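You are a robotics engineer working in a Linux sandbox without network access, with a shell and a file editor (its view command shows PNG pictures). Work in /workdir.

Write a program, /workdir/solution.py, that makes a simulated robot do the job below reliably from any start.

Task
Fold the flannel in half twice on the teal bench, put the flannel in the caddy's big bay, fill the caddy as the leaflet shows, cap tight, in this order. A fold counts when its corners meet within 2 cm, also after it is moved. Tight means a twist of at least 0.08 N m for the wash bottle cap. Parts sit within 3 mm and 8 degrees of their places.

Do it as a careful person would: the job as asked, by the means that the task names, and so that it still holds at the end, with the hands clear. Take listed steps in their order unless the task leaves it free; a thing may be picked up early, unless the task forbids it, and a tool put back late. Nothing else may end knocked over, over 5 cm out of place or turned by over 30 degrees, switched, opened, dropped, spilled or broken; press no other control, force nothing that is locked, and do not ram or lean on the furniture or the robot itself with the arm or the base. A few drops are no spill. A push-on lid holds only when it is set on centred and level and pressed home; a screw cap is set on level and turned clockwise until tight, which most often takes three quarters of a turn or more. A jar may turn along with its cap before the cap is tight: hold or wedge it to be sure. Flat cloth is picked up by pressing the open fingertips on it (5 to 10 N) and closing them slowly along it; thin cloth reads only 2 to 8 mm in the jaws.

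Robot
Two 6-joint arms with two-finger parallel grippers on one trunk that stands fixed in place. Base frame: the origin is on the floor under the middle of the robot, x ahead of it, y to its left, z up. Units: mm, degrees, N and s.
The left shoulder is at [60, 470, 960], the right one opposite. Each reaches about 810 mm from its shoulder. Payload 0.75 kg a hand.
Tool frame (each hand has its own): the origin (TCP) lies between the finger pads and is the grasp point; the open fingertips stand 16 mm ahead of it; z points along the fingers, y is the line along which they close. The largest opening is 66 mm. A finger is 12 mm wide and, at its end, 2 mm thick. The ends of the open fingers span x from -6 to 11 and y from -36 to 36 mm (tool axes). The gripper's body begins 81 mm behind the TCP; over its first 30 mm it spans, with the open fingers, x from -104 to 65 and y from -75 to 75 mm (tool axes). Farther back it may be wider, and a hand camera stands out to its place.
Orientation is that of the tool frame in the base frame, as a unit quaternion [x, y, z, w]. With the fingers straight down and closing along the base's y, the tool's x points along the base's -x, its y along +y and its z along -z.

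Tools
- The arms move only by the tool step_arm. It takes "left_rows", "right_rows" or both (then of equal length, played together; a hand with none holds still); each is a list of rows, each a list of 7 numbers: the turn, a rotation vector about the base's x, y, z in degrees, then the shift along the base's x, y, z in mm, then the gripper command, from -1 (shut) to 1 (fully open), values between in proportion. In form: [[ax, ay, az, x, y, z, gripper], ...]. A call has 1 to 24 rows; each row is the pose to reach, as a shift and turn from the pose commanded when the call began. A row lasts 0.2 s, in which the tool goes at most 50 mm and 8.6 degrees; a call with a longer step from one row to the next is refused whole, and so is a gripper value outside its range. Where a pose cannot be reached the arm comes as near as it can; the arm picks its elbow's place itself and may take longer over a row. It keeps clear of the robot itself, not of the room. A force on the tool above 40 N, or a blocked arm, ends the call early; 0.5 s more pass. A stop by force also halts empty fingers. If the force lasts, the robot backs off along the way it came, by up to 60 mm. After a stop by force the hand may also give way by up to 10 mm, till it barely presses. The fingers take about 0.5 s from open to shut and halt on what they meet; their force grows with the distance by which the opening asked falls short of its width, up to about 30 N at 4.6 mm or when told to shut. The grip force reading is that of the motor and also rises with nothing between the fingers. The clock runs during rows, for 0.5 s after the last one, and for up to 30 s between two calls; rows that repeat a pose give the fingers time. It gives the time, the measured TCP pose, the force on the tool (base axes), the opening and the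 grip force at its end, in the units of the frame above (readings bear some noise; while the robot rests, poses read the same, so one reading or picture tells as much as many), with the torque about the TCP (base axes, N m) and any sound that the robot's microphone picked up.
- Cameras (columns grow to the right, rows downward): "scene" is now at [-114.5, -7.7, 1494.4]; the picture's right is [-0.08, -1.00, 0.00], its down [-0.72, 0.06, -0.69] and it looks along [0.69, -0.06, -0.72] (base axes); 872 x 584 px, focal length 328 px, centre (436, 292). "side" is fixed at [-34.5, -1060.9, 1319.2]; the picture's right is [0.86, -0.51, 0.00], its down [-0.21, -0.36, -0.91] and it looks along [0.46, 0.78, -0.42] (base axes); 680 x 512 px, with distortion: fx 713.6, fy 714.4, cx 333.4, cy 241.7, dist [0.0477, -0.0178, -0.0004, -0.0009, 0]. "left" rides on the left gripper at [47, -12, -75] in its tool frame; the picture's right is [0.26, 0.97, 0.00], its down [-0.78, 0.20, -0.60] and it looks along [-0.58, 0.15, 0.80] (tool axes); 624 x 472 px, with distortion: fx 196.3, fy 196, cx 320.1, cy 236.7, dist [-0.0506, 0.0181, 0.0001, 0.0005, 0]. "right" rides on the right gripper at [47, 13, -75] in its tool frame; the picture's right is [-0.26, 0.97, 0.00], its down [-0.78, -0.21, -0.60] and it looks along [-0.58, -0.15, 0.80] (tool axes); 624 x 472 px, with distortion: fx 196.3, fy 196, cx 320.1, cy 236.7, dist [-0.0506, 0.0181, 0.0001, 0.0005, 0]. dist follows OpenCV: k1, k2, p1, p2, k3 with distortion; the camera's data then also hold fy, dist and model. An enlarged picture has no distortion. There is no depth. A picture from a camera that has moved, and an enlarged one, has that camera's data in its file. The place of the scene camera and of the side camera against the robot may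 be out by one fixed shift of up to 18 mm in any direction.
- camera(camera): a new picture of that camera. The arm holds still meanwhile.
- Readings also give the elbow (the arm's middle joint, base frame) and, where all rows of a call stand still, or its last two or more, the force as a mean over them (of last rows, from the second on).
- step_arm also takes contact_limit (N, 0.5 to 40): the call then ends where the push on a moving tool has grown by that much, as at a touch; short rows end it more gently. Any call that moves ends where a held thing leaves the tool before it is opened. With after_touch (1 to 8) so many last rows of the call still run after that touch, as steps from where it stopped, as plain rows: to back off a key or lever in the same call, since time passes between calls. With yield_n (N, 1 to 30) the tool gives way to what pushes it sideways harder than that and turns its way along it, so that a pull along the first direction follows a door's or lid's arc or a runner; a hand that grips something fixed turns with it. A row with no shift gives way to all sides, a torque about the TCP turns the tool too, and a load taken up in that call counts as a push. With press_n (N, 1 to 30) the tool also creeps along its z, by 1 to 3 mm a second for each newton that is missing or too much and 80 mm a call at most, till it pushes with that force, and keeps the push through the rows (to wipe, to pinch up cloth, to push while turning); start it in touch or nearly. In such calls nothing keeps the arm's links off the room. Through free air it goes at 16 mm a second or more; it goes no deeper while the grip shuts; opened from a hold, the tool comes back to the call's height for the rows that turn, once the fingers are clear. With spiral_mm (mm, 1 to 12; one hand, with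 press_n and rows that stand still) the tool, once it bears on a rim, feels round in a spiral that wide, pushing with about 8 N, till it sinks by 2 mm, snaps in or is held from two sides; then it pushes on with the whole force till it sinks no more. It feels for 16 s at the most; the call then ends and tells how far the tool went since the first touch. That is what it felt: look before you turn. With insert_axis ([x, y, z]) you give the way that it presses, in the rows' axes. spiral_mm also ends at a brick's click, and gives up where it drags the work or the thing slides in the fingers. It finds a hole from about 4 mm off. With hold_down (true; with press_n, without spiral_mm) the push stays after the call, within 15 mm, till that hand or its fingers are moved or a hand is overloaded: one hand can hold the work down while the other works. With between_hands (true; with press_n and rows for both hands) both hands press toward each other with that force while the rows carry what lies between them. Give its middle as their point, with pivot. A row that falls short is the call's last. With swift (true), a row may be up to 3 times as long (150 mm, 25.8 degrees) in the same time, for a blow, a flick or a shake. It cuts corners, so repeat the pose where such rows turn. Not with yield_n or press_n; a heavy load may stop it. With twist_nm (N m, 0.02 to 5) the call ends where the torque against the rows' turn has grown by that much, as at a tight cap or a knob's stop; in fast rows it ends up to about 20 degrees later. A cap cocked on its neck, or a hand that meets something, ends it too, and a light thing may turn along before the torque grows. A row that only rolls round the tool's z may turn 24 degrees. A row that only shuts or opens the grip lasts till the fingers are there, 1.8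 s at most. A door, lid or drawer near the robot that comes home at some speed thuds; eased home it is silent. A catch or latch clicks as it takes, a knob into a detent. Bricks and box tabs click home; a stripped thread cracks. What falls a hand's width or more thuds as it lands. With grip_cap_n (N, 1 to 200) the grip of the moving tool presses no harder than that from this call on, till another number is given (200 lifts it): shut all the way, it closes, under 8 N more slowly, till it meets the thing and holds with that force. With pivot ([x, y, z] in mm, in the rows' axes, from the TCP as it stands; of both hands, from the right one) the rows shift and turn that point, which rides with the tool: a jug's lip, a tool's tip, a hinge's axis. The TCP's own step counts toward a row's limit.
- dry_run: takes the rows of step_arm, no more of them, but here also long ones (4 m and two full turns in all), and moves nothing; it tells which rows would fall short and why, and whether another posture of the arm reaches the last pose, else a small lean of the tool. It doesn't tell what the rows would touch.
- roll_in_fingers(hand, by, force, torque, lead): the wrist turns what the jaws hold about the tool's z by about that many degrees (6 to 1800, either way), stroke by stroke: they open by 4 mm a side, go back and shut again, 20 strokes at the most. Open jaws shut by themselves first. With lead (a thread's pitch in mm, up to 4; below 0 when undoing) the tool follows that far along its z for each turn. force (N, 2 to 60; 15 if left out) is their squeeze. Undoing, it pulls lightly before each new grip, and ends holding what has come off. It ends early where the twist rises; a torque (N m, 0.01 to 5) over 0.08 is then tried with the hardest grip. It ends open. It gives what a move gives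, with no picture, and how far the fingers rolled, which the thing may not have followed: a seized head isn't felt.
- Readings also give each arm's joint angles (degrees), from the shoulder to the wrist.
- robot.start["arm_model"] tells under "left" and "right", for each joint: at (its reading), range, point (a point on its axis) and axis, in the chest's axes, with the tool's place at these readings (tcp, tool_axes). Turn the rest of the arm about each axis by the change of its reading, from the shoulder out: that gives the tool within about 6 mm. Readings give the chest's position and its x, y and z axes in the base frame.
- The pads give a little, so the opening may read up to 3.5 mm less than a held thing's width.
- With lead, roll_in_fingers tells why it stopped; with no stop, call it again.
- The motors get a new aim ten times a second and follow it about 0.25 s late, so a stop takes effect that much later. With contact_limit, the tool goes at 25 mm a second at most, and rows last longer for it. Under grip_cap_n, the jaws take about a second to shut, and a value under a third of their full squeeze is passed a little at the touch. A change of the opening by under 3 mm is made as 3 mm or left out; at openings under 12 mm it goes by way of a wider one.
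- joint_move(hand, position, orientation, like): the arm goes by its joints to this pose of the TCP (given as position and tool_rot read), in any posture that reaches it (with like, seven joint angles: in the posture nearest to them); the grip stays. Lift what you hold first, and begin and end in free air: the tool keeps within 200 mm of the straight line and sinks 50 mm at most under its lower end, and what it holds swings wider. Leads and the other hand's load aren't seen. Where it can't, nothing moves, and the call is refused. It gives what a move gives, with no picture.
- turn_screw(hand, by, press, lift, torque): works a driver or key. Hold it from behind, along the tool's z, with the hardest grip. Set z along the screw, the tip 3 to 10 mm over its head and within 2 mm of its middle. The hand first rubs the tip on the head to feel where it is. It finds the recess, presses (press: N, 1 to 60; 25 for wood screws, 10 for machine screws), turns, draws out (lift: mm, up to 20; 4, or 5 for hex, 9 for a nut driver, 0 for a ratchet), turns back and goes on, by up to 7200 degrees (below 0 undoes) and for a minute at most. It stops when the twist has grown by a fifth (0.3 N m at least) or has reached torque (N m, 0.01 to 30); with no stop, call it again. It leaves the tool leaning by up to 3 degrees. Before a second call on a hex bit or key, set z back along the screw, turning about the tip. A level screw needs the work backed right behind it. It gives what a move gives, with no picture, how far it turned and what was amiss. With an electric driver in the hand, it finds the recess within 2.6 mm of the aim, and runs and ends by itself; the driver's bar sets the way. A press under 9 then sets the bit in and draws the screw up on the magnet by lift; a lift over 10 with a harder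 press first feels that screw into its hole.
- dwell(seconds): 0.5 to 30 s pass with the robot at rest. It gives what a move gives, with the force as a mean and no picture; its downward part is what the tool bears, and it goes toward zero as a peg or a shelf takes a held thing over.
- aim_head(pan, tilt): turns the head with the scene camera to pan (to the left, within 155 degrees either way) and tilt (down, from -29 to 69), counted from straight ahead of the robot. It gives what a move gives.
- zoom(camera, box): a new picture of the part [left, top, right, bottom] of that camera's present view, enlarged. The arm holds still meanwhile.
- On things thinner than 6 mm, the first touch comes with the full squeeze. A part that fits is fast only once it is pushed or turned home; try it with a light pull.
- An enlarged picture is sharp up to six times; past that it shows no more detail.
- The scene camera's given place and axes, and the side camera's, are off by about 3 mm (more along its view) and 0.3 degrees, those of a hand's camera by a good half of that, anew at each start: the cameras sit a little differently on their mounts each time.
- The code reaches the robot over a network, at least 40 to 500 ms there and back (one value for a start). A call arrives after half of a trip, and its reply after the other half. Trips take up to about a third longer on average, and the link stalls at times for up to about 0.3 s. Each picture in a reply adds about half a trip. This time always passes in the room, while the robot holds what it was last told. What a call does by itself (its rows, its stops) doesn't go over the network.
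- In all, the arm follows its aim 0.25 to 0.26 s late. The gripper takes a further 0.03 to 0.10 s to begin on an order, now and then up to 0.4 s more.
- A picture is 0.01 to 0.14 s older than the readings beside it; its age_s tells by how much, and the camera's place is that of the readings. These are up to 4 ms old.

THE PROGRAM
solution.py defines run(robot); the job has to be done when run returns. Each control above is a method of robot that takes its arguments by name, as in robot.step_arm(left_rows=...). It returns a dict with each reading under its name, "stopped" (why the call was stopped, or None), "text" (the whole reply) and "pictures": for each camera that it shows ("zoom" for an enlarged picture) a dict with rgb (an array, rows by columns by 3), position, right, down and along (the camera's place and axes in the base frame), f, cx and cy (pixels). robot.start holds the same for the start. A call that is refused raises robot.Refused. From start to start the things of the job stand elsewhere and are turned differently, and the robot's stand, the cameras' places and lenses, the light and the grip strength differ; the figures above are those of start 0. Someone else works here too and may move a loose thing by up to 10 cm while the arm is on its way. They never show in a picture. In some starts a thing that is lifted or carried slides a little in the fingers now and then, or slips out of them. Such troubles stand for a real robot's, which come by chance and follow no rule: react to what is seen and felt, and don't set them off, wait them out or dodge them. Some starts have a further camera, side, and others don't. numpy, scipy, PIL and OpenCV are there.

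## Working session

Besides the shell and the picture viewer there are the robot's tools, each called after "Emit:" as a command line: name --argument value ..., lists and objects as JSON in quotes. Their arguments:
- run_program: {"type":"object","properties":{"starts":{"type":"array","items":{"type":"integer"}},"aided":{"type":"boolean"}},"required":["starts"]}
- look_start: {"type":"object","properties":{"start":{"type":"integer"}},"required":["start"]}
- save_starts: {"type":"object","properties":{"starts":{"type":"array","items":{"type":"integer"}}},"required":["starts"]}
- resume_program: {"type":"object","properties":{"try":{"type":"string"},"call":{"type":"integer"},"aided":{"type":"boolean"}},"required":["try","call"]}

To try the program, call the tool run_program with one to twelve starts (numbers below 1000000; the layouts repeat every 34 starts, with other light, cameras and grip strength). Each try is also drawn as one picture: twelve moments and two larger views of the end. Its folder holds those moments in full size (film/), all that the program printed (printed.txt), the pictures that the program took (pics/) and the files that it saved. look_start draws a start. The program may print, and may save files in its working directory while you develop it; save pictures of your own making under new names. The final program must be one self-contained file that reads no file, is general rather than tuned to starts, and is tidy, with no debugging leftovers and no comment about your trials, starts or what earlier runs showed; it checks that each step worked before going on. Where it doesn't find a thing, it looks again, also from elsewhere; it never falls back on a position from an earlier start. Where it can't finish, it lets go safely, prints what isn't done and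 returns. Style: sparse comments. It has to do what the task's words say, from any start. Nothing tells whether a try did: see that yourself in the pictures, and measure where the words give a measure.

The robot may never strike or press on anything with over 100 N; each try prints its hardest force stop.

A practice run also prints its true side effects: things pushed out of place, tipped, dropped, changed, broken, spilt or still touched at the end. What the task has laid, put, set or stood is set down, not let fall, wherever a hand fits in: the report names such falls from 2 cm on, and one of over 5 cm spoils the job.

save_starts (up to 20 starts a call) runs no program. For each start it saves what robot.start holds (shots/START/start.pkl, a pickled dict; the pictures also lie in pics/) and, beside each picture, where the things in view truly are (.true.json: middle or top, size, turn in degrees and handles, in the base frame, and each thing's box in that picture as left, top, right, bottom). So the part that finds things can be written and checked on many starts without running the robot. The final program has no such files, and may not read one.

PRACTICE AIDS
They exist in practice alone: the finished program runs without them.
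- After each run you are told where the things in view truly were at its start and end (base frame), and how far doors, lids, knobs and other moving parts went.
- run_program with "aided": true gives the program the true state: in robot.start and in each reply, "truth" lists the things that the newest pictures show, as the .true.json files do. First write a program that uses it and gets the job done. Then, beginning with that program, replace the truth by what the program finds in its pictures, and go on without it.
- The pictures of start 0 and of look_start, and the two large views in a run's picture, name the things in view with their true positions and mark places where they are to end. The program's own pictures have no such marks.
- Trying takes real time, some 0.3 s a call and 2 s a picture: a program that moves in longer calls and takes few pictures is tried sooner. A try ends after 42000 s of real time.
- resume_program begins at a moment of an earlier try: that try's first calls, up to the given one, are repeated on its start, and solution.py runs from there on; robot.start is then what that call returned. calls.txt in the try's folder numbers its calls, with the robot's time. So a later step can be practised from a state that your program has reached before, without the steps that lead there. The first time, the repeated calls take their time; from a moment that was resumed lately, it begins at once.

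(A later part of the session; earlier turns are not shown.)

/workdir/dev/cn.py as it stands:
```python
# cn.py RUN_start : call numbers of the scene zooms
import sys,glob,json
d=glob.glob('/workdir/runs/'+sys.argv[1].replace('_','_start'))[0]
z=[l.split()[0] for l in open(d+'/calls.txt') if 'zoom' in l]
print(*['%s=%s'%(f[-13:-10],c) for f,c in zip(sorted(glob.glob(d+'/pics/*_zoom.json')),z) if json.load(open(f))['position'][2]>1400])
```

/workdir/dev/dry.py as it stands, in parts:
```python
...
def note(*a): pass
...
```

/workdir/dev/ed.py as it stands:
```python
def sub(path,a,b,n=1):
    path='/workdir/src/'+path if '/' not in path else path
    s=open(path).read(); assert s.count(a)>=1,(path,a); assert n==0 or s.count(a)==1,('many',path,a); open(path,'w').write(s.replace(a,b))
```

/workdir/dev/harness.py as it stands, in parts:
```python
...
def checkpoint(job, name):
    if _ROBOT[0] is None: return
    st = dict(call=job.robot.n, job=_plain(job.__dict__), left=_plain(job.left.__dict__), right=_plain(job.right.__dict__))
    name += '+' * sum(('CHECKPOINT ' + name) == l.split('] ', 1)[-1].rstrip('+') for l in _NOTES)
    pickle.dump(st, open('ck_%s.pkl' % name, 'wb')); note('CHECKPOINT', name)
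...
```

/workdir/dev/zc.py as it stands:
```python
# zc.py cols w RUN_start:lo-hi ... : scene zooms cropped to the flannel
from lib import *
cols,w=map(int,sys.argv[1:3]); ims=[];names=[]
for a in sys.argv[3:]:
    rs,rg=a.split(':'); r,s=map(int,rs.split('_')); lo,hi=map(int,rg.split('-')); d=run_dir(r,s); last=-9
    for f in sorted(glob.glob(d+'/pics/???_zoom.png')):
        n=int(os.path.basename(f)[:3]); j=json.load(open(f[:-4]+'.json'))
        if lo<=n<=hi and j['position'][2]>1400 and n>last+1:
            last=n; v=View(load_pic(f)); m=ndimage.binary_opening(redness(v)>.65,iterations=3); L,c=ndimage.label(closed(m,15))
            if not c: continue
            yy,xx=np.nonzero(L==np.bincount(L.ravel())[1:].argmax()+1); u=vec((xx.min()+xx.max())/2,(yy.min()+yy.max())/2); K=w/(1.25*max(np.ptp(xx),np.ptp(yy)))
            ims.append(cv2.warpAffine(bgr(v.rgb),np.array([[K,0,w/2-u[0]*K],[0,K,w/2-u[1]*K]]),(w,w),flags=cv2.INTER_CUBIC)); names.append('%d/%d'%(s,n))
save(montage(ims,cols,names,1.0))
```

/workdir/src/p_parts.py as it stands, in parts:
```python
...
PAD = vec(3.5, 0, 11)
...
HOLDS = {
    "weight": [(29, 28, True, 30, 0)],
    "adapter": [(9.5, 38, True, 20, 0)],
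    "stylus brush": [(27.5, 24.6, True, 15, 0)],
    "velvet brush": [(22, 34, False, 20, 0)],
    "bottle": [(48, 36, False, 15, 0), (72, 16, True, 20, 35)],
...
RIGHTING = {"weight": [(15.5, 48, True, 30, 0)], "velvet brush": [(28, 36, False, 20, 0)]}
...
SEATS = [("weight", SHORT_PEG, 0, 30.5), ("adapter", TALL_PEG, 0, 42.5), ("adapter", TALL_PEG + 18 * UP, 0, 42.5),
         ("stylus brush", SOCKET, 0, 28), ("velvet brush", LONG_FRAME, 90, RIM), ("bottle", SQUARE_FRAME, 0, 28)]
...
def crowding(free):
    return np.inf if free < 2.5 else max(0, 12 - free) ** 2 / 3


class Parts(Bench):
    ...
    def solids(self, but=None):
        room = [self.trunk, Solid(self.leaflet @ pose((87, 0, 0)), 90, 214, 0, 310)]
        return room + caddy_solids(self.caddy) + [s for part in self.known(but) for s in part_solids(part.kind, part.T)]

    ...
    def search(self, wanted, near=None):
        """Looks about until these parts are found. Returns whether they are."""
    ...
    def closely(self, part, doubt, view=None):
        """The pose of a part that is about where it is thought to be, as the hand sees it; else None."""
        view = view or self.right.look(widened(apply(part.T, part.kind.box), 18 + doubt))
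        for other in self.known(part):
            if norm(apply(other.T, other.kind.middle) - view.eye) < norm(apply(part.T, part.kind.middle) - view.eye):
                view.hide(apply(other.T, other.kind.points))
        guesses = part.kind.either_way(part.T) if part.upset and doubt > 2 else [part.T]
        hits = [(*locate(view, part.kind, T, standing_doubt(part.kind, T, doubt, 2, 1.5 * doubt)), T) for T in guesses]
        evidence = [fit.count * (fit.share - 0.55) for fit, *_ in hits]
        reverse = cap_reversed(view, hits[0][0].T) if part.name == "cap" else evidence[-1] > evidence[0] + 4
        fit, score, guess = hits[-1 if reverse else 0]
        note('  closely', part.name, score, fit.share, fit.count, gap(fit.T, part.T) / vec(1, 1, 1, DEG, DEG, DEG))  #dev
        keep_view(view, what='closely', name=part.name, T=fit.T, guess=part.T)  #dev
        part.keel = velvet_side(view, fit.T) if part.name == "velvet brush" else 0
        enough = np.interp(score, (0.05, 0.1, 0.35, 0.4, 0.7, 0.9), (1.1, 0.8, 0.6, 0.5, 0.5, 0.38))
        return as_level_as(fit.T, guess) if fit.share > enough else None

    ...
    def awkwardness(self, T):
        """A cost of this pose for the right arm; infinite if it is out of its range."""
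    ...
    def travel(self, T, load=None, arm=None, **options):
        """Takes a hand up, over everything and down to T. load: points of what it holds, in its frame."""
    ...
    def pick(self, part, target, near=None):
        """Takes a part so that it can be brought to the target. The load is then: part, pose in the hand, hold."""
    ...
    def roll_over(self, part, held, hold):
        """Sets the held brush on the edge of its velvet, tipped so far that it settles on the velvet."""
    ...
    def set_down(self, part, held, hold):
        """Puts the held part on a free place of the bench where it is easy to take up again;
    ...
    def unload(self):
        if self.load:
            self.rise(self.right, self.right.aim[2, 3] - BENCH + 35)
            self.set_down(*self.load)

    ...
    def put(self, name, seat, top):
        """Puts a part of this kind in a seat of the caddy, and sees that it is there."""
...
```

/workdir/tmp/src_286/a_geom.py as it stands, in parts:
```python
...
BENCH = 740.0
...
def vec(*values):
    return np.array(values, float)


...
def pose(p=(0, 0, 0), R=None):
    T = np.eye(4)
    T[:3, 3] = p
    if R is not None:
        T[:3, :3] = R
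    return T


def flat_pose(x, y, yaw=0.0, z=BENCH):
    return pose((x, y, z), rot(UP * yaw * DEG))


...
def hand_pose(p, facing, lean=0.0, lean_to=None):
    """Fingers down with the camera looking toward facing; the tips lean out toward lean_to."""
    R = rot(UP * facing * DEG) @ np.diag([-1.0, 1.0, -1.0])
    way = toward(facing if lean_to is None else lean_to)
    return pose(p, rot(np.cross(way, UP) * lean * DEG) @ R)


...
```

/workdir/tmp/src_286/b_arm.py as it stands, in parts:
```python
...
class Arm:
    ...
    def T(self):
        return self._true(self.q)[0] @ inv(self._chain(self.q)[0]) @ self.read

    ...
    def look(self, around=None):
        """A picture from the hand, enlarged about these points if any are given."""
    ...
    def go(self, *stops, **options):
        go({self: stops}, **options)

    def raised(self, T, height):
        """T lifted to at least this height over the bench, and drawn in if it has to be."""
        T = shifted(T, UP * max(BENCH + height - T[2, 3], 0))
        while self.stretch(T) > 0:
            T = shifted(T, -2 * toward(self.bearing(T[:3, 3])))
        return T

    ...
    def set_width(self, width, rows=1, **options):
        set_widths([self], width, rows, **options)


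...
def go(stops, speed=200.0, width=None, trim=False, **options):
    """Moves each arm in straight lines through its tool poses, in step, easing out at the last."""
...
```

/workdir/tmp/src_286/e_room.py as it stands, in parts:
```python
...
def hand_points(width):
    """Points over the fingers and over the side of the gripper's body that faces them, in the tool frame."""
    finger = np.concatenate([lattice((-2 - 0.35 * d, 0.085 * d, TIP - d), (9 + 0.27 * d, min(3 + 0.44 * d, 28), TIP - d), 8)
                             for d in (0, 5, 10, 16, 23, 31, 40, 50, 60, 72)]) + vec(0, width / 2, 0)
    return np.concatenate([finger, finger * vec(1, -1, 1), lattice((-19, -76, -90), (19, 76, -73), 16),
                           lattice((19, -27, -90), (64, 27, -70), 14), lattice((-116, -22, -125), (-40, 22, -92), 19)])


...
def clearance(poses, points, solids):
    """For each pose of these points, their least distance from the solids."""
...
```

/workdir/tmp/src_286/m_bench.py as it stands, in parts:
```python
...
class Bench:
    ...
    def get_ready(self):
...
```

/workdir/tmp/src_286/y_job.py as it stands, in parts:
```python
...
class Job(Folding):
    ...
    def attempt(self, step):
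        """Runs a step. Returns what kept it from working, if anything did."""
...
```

View /workdir/tmp/a.png

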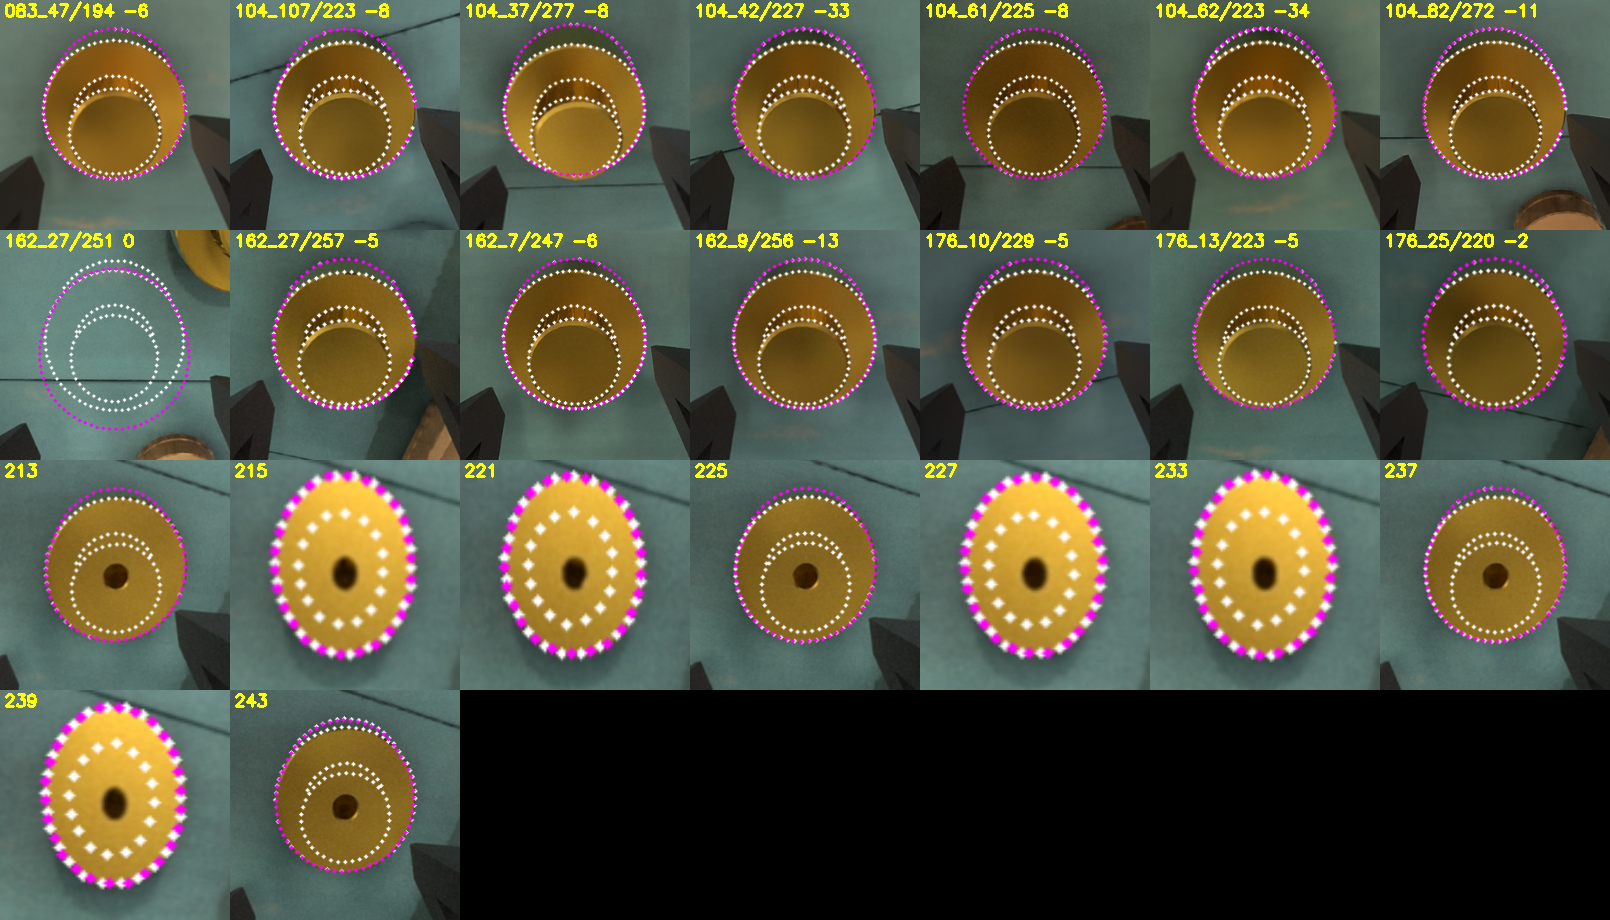

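```bash
cd /workdir/dev; cat > /tmp/e.py <<'G'
from ed import sub
sub('p_parts.py', "evidence = [fit.count * (fit.share - 0.55) for fit, *_ in hits]", "evidence = [fit.count * (fit.share - 0.55) - max(abs((fit.T - T)[2, 3]) - 7, 0) ** 2 for fit, _, T in hits]")
G
python3 - < /tmp/e.py; cd ..; cat > exp/upset.py <<'G'
def tell(job, what, name):
    note('TRUE', what, [(t['centre'], t.get('foot_top_z'), t.get('tilt'), t.get('yaw')) for t in job.robot.__dict__.get('last_truth', []) if name in t['name'] and 'centre' in t], job.robot.n)
def flip_weight(job, w):
    arm = job.right; hold = RIGHTING['weight'][0]
    job.pick(w, w.T); arm.go(arm.raised(arm.aim, 60), speed=50); job.set_down(*job.load)
    w.T = job.closely(w, 6); p = w.T[:3, 3]
    def at(z, f, lean): return hand_pose(vec(*p[:2], BENCH + z), f, lean) @ pose(-PAD)
    f = min(range(0, 360, 10), key=lambda f: sum(job.awkwardness(at(z, f, l)) + min(500, crowding(clearance([at(z, f, l)], hand_points(66), job.solids(w))[0])) for z, l in ((13, 50), (24, -40))))
    job.travel(at(13, f, 50) @ pose((0, 0, -40)), width=66); arm.go(at(13, f, 50), speed=50, trim=True); arm.set_width(0, grip_cap_n=30)
    arm.go(at(45, f, 50), at(45, f, 5), at(45, f, -40), at(30, f, -40), speed=80); arm.go(at(22, f, -40), speed=30, trim=True); arm.set_width(60, 2)
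    arm.go(at(26, f, 5), at(24, f, 50), speed=80); arm.set_width(0, grip_cap_n=30)
    arm.go(at(45, f, 50), at(45, f, 5), at(45, f, -40), at(30, f, -40), speed=80); arm.go(at(21, f, -40), speed=30, trim=True); arm.set_width(60, 2)
    arm.go(arm.aim @ pose((0, 0, -60)), speed=60)
    w.T = None
    return p
def experiment(job):
    job.get_ready(); job.search(job.parts); arm = job.right
    w, b = (next(p for p in job.parts if p.name == n) for n in ('weight', 'velvet brush'))
    near = flip_weight(job, w); arm.look(); tell(job, 'flipped', 'weight'); checkpoint(job, 'flipped')
    job.search([w], near)
    name, at, yaw, top = SEATS[0]
    note('RESULT', job.attempt(lambda: job.put(name, pose(at) @ flat_pose(0, 0, yaw, 0), top))); tell(job, 'put', 'weight'); job.unload()
    saved = HOLDS['velvet brush']; HOLDS['velvet brush'] = RIGHTING['velvet brush']
    job.pick(b, b.T); HOLDS['velvet brush'] = saved
    arm.go(arm.raised(arm.aim, 60), speed=50); b.keel = 1; job.roll_over(*job.load); arm.look(); tell(job, 'keeled', 'velvet'); checkpoint(job, 'keeled')
    name, at, yaw, top = SEATS[4]
    note('RESULT', job.attempt(lambda: job.put(name, pose(at) @ flat_pose(0, 0, yaw, 0), top))); tell(job, 'put', 'velvet')
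G
./build.py exp/upset.py
```

```text
2431 lines
```

Emit:
run_program --starts '[13,8]' --aided true

```text
start 13: the program ran to its end; ended at 241 s after 150 calls; force stops 0; side effects: none; picture: runs/287_start13/film.png
truly, at the start (base frame, mm): flannel middle [407.0, 221.0, 741.0], its own corners [[224.0, 346.0, 741.0], [281.0, 50.0, 741.0], [580.0, 100.0, 741.0], [523.0, 397.0, 743.0]], 100% lying open; teal bench top [520.0, 80.0, 740.0], turned -90.0 degrees; caddy's big bay top [451.0, -70.0, 748.0], turned -90.0 degrees; velvet record brush middle [253.0, -323.0, 758.0], turned 102.0 degrees; record wash bottle middle [326.0, -277.0, 780.0], turned -84.0 degrees; record weight middle [357.0, -422.0, 758.0], turned 125.0 degrees; spindle adapter middle [404.0, -323.0, 749.0], turned 5.0 degrees; spindle adapter middle [646.0, -256.0, 749.0], turned -81.0 degrees; stylus brush middle [387.0, -259.0, 760.0], turned 34.0 degrees; wash bottle cap middle [611.0, -397.0, 749.0], turned 51.0 degrees; brush stand middle [495.0, -235.0, 749.0], turned 180.0 degrees; record care caddy middle [385.0, -70.0, 761.0], turned -90.0 degrees; leaflet middle [683.0, 13.0, 873.0], turned -87.0 degrees
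truly, at the end (base frame, mm): flannel middle [407.0, 221.0, 741.0], its own corners [[224.0, 346.0, 741.0], [281.0, 50.0, 741.0], [580.0, 100.0, 741.0], [523.0, 397.0, 743.0]], 100% lying open; teal bench top [520.0, 80.0, 740.0], turned -90.0 degrees; caddy's big bay top [452.0, -70.0, 748.0], turned -90.0 degrees; velvet record brush middle [256.0, -34.0, 772.0], turned 90.0 degrees; record wash bottle middle [326.0, -277.0, 780.0], turned -84.0 degrees; record weight middle [318.0, -9.0, 772.0], turned 15.0 degrees; spindle adapter middle [404.0, -323.0, 749.0], turned 5.0 degrees; spindle adapter middle [646.0, -256.0, 749.0], turned -81.0 degrees; stylus brush middle [387.0, -259.0, 760.0], turned 34.0 degrees; wash bottle cap middle [611.0, -397.0, 749.0], turned 51.0 degrees; record care caddy middle [386.0, -70.0, 761.0], turned -90.0 degrees; brush stand middle [495.0, -235.0, 749.0], turned 180.0 degrees; leaflet middle [683.0, 13.0, 873.0], turned -87.0 degrees

start 8: the program ran to its end; ended at 251 s after 149 calls; force stops 0; side effects: none; picture: runs/287_start8/film.png
truly, at the start (base frame, mm): flannel middle [473.0, 139.0, 741.0], its own corners [[279.0, 246.0, 741.0], [364.0, -44.0, 741.0], [657.0, 36.0, 741.0], [572.0, 326.0, 743.0]], 100% lying open; teal bench top [620.0, -20.0, 740.0], turned -90.0 degrees; caddy's big bay top [551.0, -170.0, 748.0], turned -90.0 degrees; velvet record brush middle [380.0, -457.0, 758.0], turned 79.0 degrees; record wash bottle middle [300.0, -397.0, 780.0], turned 140.0 degrees; record weight middle [536.0, -434.0, 758.0], turned -77.0 degrees; spindle adapter middle [678.0, -541.0, 749.0], turned 123.0 degrees; spindle adapter middle [672.0, -350.0, 749.0], turned 26.0 degrees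; stylus brush middle [502.0, -345.0, 760.0], turned 83.0 degrees; wash bottle cap middle [505.0, -545.0, 749.0], turned -125.0 degrees; brush stand middle [595.0, -335.0, 749.0], turned -180.0 degrees; record care caddy middle [485.0, -170.0, 761.0], turned -90.0 degrees
truly, at the end (base frame, mm): flannel middle [473.0, 139.0, 741.0], its own corners [[279.0, 246.0, 741.0], [364.0, -44.0, 741.0], [657.0, 36.0, 741.0], [572.0, 326.0, 743.0]], 100% lying open; teal bench top [620.0, -20.0, 740.0], turned -90.0 degrees; caddy's big bay top [551.0, -170.0, 748.0], turned -90.0 degrees; velvet record brush middle [355.0, -135.0, 772.0], turned 90.0 degrees; record wash bottle middle [300.0, -397.0, 780.0], turned 140.0 degrees; record weight middle [417.0, -110.0, 772.0], turned -75.0 degrees; spindle adapter middle [678.0, -541.0, 749.0], turned 123.0 degrees; spindle adapter middle [672.0, -350.0, 749.0], turned 26.0 degrees; stylus brush middle [502.0, -345.0, 760.0], turned 83.0 degrees; wash bottle cap middle [505.0, -545.0, 749.0], turned -125.0 degrees; record care caddy middle [485.0, -170.0, 761.0], turned -90.0 degrees; brush stand middle [595.0, -335.0, 749.0], turned -180.0 degrees
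```

```bash
cd /workdir; ls runs/287_start13 | grep -v view_; for s in 13 8; do grep -h "TRUE\|RESULT\|roll over\|tipped\|  velvet\|^pick\|set down\|gripped\|SEATED\|closely" runs/287_start$s/notes.txt | cut -c1-210; echo; done
```

```text
calls.txt
ck_cal.pkl
ck_flipped.pkl
ck_keeled.pkl
film
film.png
log.pkl
notes.txt
pics
printed.txt
solution.py
[34 54s]   closely weight 0.77 0.74 278 [ 2.33 -2.13 -4.05  0.    0.21  0.  ]
[36 56s]   closely weight 0.71 0.68 256 [ 0.07  0.33  0.17 -0.04  0.   -0.  ]
[39 60s]   gripped 26.90 33.10 [-0.27 -0.04 -0.06]
[40 61s] set down weight [ 456.06 -417.32  740.  ]
[47 69s]   closely weight 0.72 0.72 271 [-1.29 -0.51 -3.48 -0.05  0.26  0.  ]
[61 102s] TRUE flipped [([459.0, -426.0, 758.0], [740.0, 776.0], 180, -165.0)] 61
[65 110s]   closely weight 0.35 0.65 128 [-0.81  0.29 -2.96 -0.04 -0.02  0.  ]
[67 112s]   closely weight 0.37 0.58 111 [-0.32  0.03  0.5   0.1  -0.09  0.  ]
[70 116s]   gripped 46.00 33.70 [ 0.36  0.44 -0.12]
[71 117s] set down weight [ 456.06 -417.32  740.  ]
[80 134s]   closely weight 0.66 0.86 129 [  -8.5    15.34   -2.36 -122.76  -94.87  -91.07]
[82 140s]   closely weight 0.87 0.85 156 [  9.75 -14.54  -2.25 123.06  94.52  91.08]
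[84 146s]   closely weight 0.67 0.74 243 [ 3.87 -3.01  1.89 -0.19 -0.15  0.62]
[86 148s]   closely weight 0.67 0.66 233 [-0.18  0.02  0.44 -0.22 -0.18  0.14]
[89 151s]   gripped 26.90 33.10 [-0.42  0.2   0.15]
[101 167s]   closely weight 0.86 0.76 263 [-0.15  0.86 -3.24 -0.14 -0.33 -0.  ]
[101 167s] SEATED weight -3.31
[101 167s] RESULT None
[101 167s] TRUE put [([318.0, -9.0, 772.0], [754.0, 790.0], 0, 15.0)] 101
[104 174s]   closely velvet brush 0.89 0.76 239 [ 3.63 -5.28 -1.46  0.05  0.13 -0.02]
[104 174s]   velvet 0.0 -17.00
[106 176s]   closely velvet brush 0.85 0.75 220 [-0.47  0.22 -2.54 -0.02  0.06 -0.01]
[106 176s]   velvet 0.0 -17.00
[109 180s]   gripped 33.10 19.70 [0.08 0.52 0.92]
[110 181s] roll over [ 461.67 -397.57  776.74] [ 0.04 -0.89 -0.45] -25.85 10.27 (np.float64(86.8578876193812), np.float64(85.02539316451448))
[114 191s]   tipped [-0.08  2.2  -1.11  0.22 -0.09  0.13] [-4.4 -2.9  2.2] [ 33.22  53.13  85.95 -53.74  86.28  63.61]
[117 194s] TRUE keeled [([469.0, -405.0, 757.0], [740.0, 774.0], 90, -16.0)] 117
[119 198s]   closely velvet brush 0.58 0.86 179 [ 2.76  4.17  0.03  0.   -0.   -1.5 ]
[119 198s]   velvet 1.0 -15.00
[121 201s]   closely velvet brush 0.55 0.84 178 [-0.29  0.43  0.48  0.01  0.02  0.06]
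[121 201s]   velvet 1.0 -15.00
[123 202s]   closely velvet brush 0.62 0.84 191 [ 0.33 -0.07 -0.13  0.02  0.06  0.01]
[123 202s]   velvet 1.0 -15.00
[126 206s]   gripped 35.50 18.20 [-0.07 -0.06  0.07]
[127 207s] roll over [ 459.26 -435.94  772.95] [ 0.01  0.88 -0.47] -23.05 30.00 (np.float64(76.54218808681401), np.float64(65.09457387486628))
[130 213s]   tipped [-0.29  0.51 -0.33 -0.12  0.01 -0.  ] [-5.9  1.7  4.5] [-18.55  47.95  98.48  56.3   75.82 -57.96]
[134 220s]   closely velvet brush 0.95 0.91 240 [-0.97 -5.62 -2.99 -0.01  0.07 -2.08]
[134 220s]   velvet 0.0 -17.00
[136 223s]   closely velvet brush 0.98 0.90 237 [ 0.11  0.28  0.35  0.    0.17 -0.08]
[136 223s]   velvet 0.0 -17.00
[139 226s]   gripped 33.10 18.70 [1.05 0.31 1.48]
[150 241s]   closely velvet brush 0.43 0.80 262 [-0.   -0.18  0.19  0.34  0.07 -0.18]
[150 241s]   velvet 0.0 -17.00
[150 241s] SEATED velvet brush -0.03
[150 241s] RESULT None
[150 241s] TRUE put [([256.0, -34.0, 772.0], [754.0, 790.0], 0, 90.0)] 150

[34 55s]   closely weight 0.70 0.81 290 [ 1.02 -1.4  -3.46  0.01 -0.11  0.  ]
[36 57s]   closely weight 0.70 0.75 279 [ 0.21  0.03 -0.2  -0.03  0.02 -0.  ]
[39 61s]   gripped 26.70 32.70 [0.47 0.73 0.6 ]
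[40 62s] set down weight [ 489.83 -443.23  740.  ]
[47 70s]   closely weight 0.73 0.79 283 [ 2.83 -0.37 -3.28  0.1   0.13  0.  ]
[61 103s] TRUE flipped [([489.0, -441.0, 758.0], [740.0, 776.0], 180, 55.0)] 61
[65 113s]   closely weight 0.42 0.70 138 [-0.24 -0.08 -1.87  0.03  0.01  0.  ]
[67 115s]   closely weight 0.36 0.67 128 [-0.33 -0.15  0.03 -0.02  0.    0.  ]
[71 120s]   gripped 47.40 33.10 [-0.68  0.71 -0.84]
[72 121s] set down weight [ 489.83 -443.23  740.  ]
[80 138s]   closely weight 0.63 0.93 134 [  -1.15  -16.79   -2.14 -139.91   70.12   88.55]
[83 147s]   closely weight 0.67 0.97 144 [  7.48  16.7   -0.45 140.05 -69.12 -88.37]
[86 156s]   closely weight 0.71 0.78 243 [ 2.27  3.16  0.05  0.18 -0.08  0.6 ]
[88 159s]   closely weight 0.72 0.67 206 [-0.32 -0.15  0.54  0.19 -0.09 -0.7 ]
[92 163s]   gripped 26.80 33.50 [ 0.09  0.67 -0.12]
[103 180s]   closely weight 0.84 0.74 241 [ 0.72  0.29 -3.66  0.36  0.2  -0.  ]
[103 180s] SEATED weight -3.71
[103 180s] RESULT None
[103 180s] TRUE put [([417.0, -110.0, 772.0], [754.0, 790.0], 0, -75.0)] 103
[105 185s]   closely velvet brush 0.99 0.80 186 [ 2.24 -2.66 -2.37  0.05  0.02  0.12]
[105 185s]   velvet 0.0 -17.00
[107 187s]   closely velvet brush 0.98 0.85 193 [ 0.02 -0.15 -0.12  0.09  0.01  0.21]
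[107 187s]   velvet 0.0 -17.00
[111 192s]   gripped 33.30 19.60 [-0.14  0.33 -0.25]
[112 193s] roll over [ 443.64 -425.63  773.27] [ 0.44 -0.77 -0.47] -23.57 9.58 (np.float64(65.98623796141688), np.float64(30.102707195823854))
[115 199s]   tipped [ 0.66  0.14 -0.75  0.07  0.03 -0.31] [-1.5 -0.7  1.2] [ 33.35  41.49 116.23 -72.63  66.55  64.62]
[118 202s] TRUE keeled [([441.0, -429.0, 757.0], [740.0, 774.0], 90, 31.0)] 118
[120 207s]   closely velvet brush 0.74 0.78 183 [ 1.12  1.93  4.79 -0.08  0.06  0.35]
[120 207s]   velvet 1.0 -13.00
[122 210s]   closely velvet brush 0.73 0.76 174 [-0.23  0.08  0.69 -0.04  0.04  0.09]
[122 210s]   velvet 1.0 -15.00
[124 212s]   closely velvet brush 0.61 0.88 189 [ 0.23  0.27 -4.06  0.    0.02 -0.11]
[124 212s]   velvet 1.0 -15.00
[127 216s]   gripped 35.30 19.20 [0.03 0.73 0.57]
[128 217s] roll over [ 453.32 -462.27  772.7 ] [ 0.    0.88 -0.47] -22.56 15.52 (np.float64(78.66355743592452), np.float64(70.35907125853501))
[131 223s]   tipped [ 1.72 -0.11  0.65  0.05 -0.07  0.11] [-5.   2.6  4.9] [-23.61  47.92  98.29  58.19  79.65 -59.69]
[135 231s]   closely velvet brush 0.99 0.96 258 [ 1.31 -3.52 -2.87 -0.1  -0.03 -0.57]
[135 231s]   velvet 0.0 -17.00
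[137 233s]   closely velvet brush 0.99 0.96 268 [ 0.07  0.25  0.32  0.    0.06 -0.07]
[137 233s]   velvet 0.0 -17.00
[140 237s]   gripped 33.30 19.10 [ 0.35  0.04 -0.26]
[149 251s]   closely velvet brush 0.39 0.91 293 [ 0.48 -0.04 -0.24 -0.21 -0.1  -0.3 ]
[149 251s]   velvet 0.0 -17.00
[149 251s] SEATED velvet brush -0.11
[149 251s] RESULT None
[149 251s] TRUE put [([355.0, -135.0, 772.0], [754.0, 790.0], 0, 90.0)] 149
```

```bash
cd /workdir/dev; python3 cn.py 286_1110 | cut -c1-900; python3 zc.py 6 300 286_1110:100-390
```

```text
008=7 039=32 050=40 062=49 078=61 104=82 114=90 132=105 169=138 170=139 187=154 200=166 201=167 224=187 243=205 263=223 281=240 300=257 321=277 322=278 341=296 361=314 378=330 394=346 395=347
```

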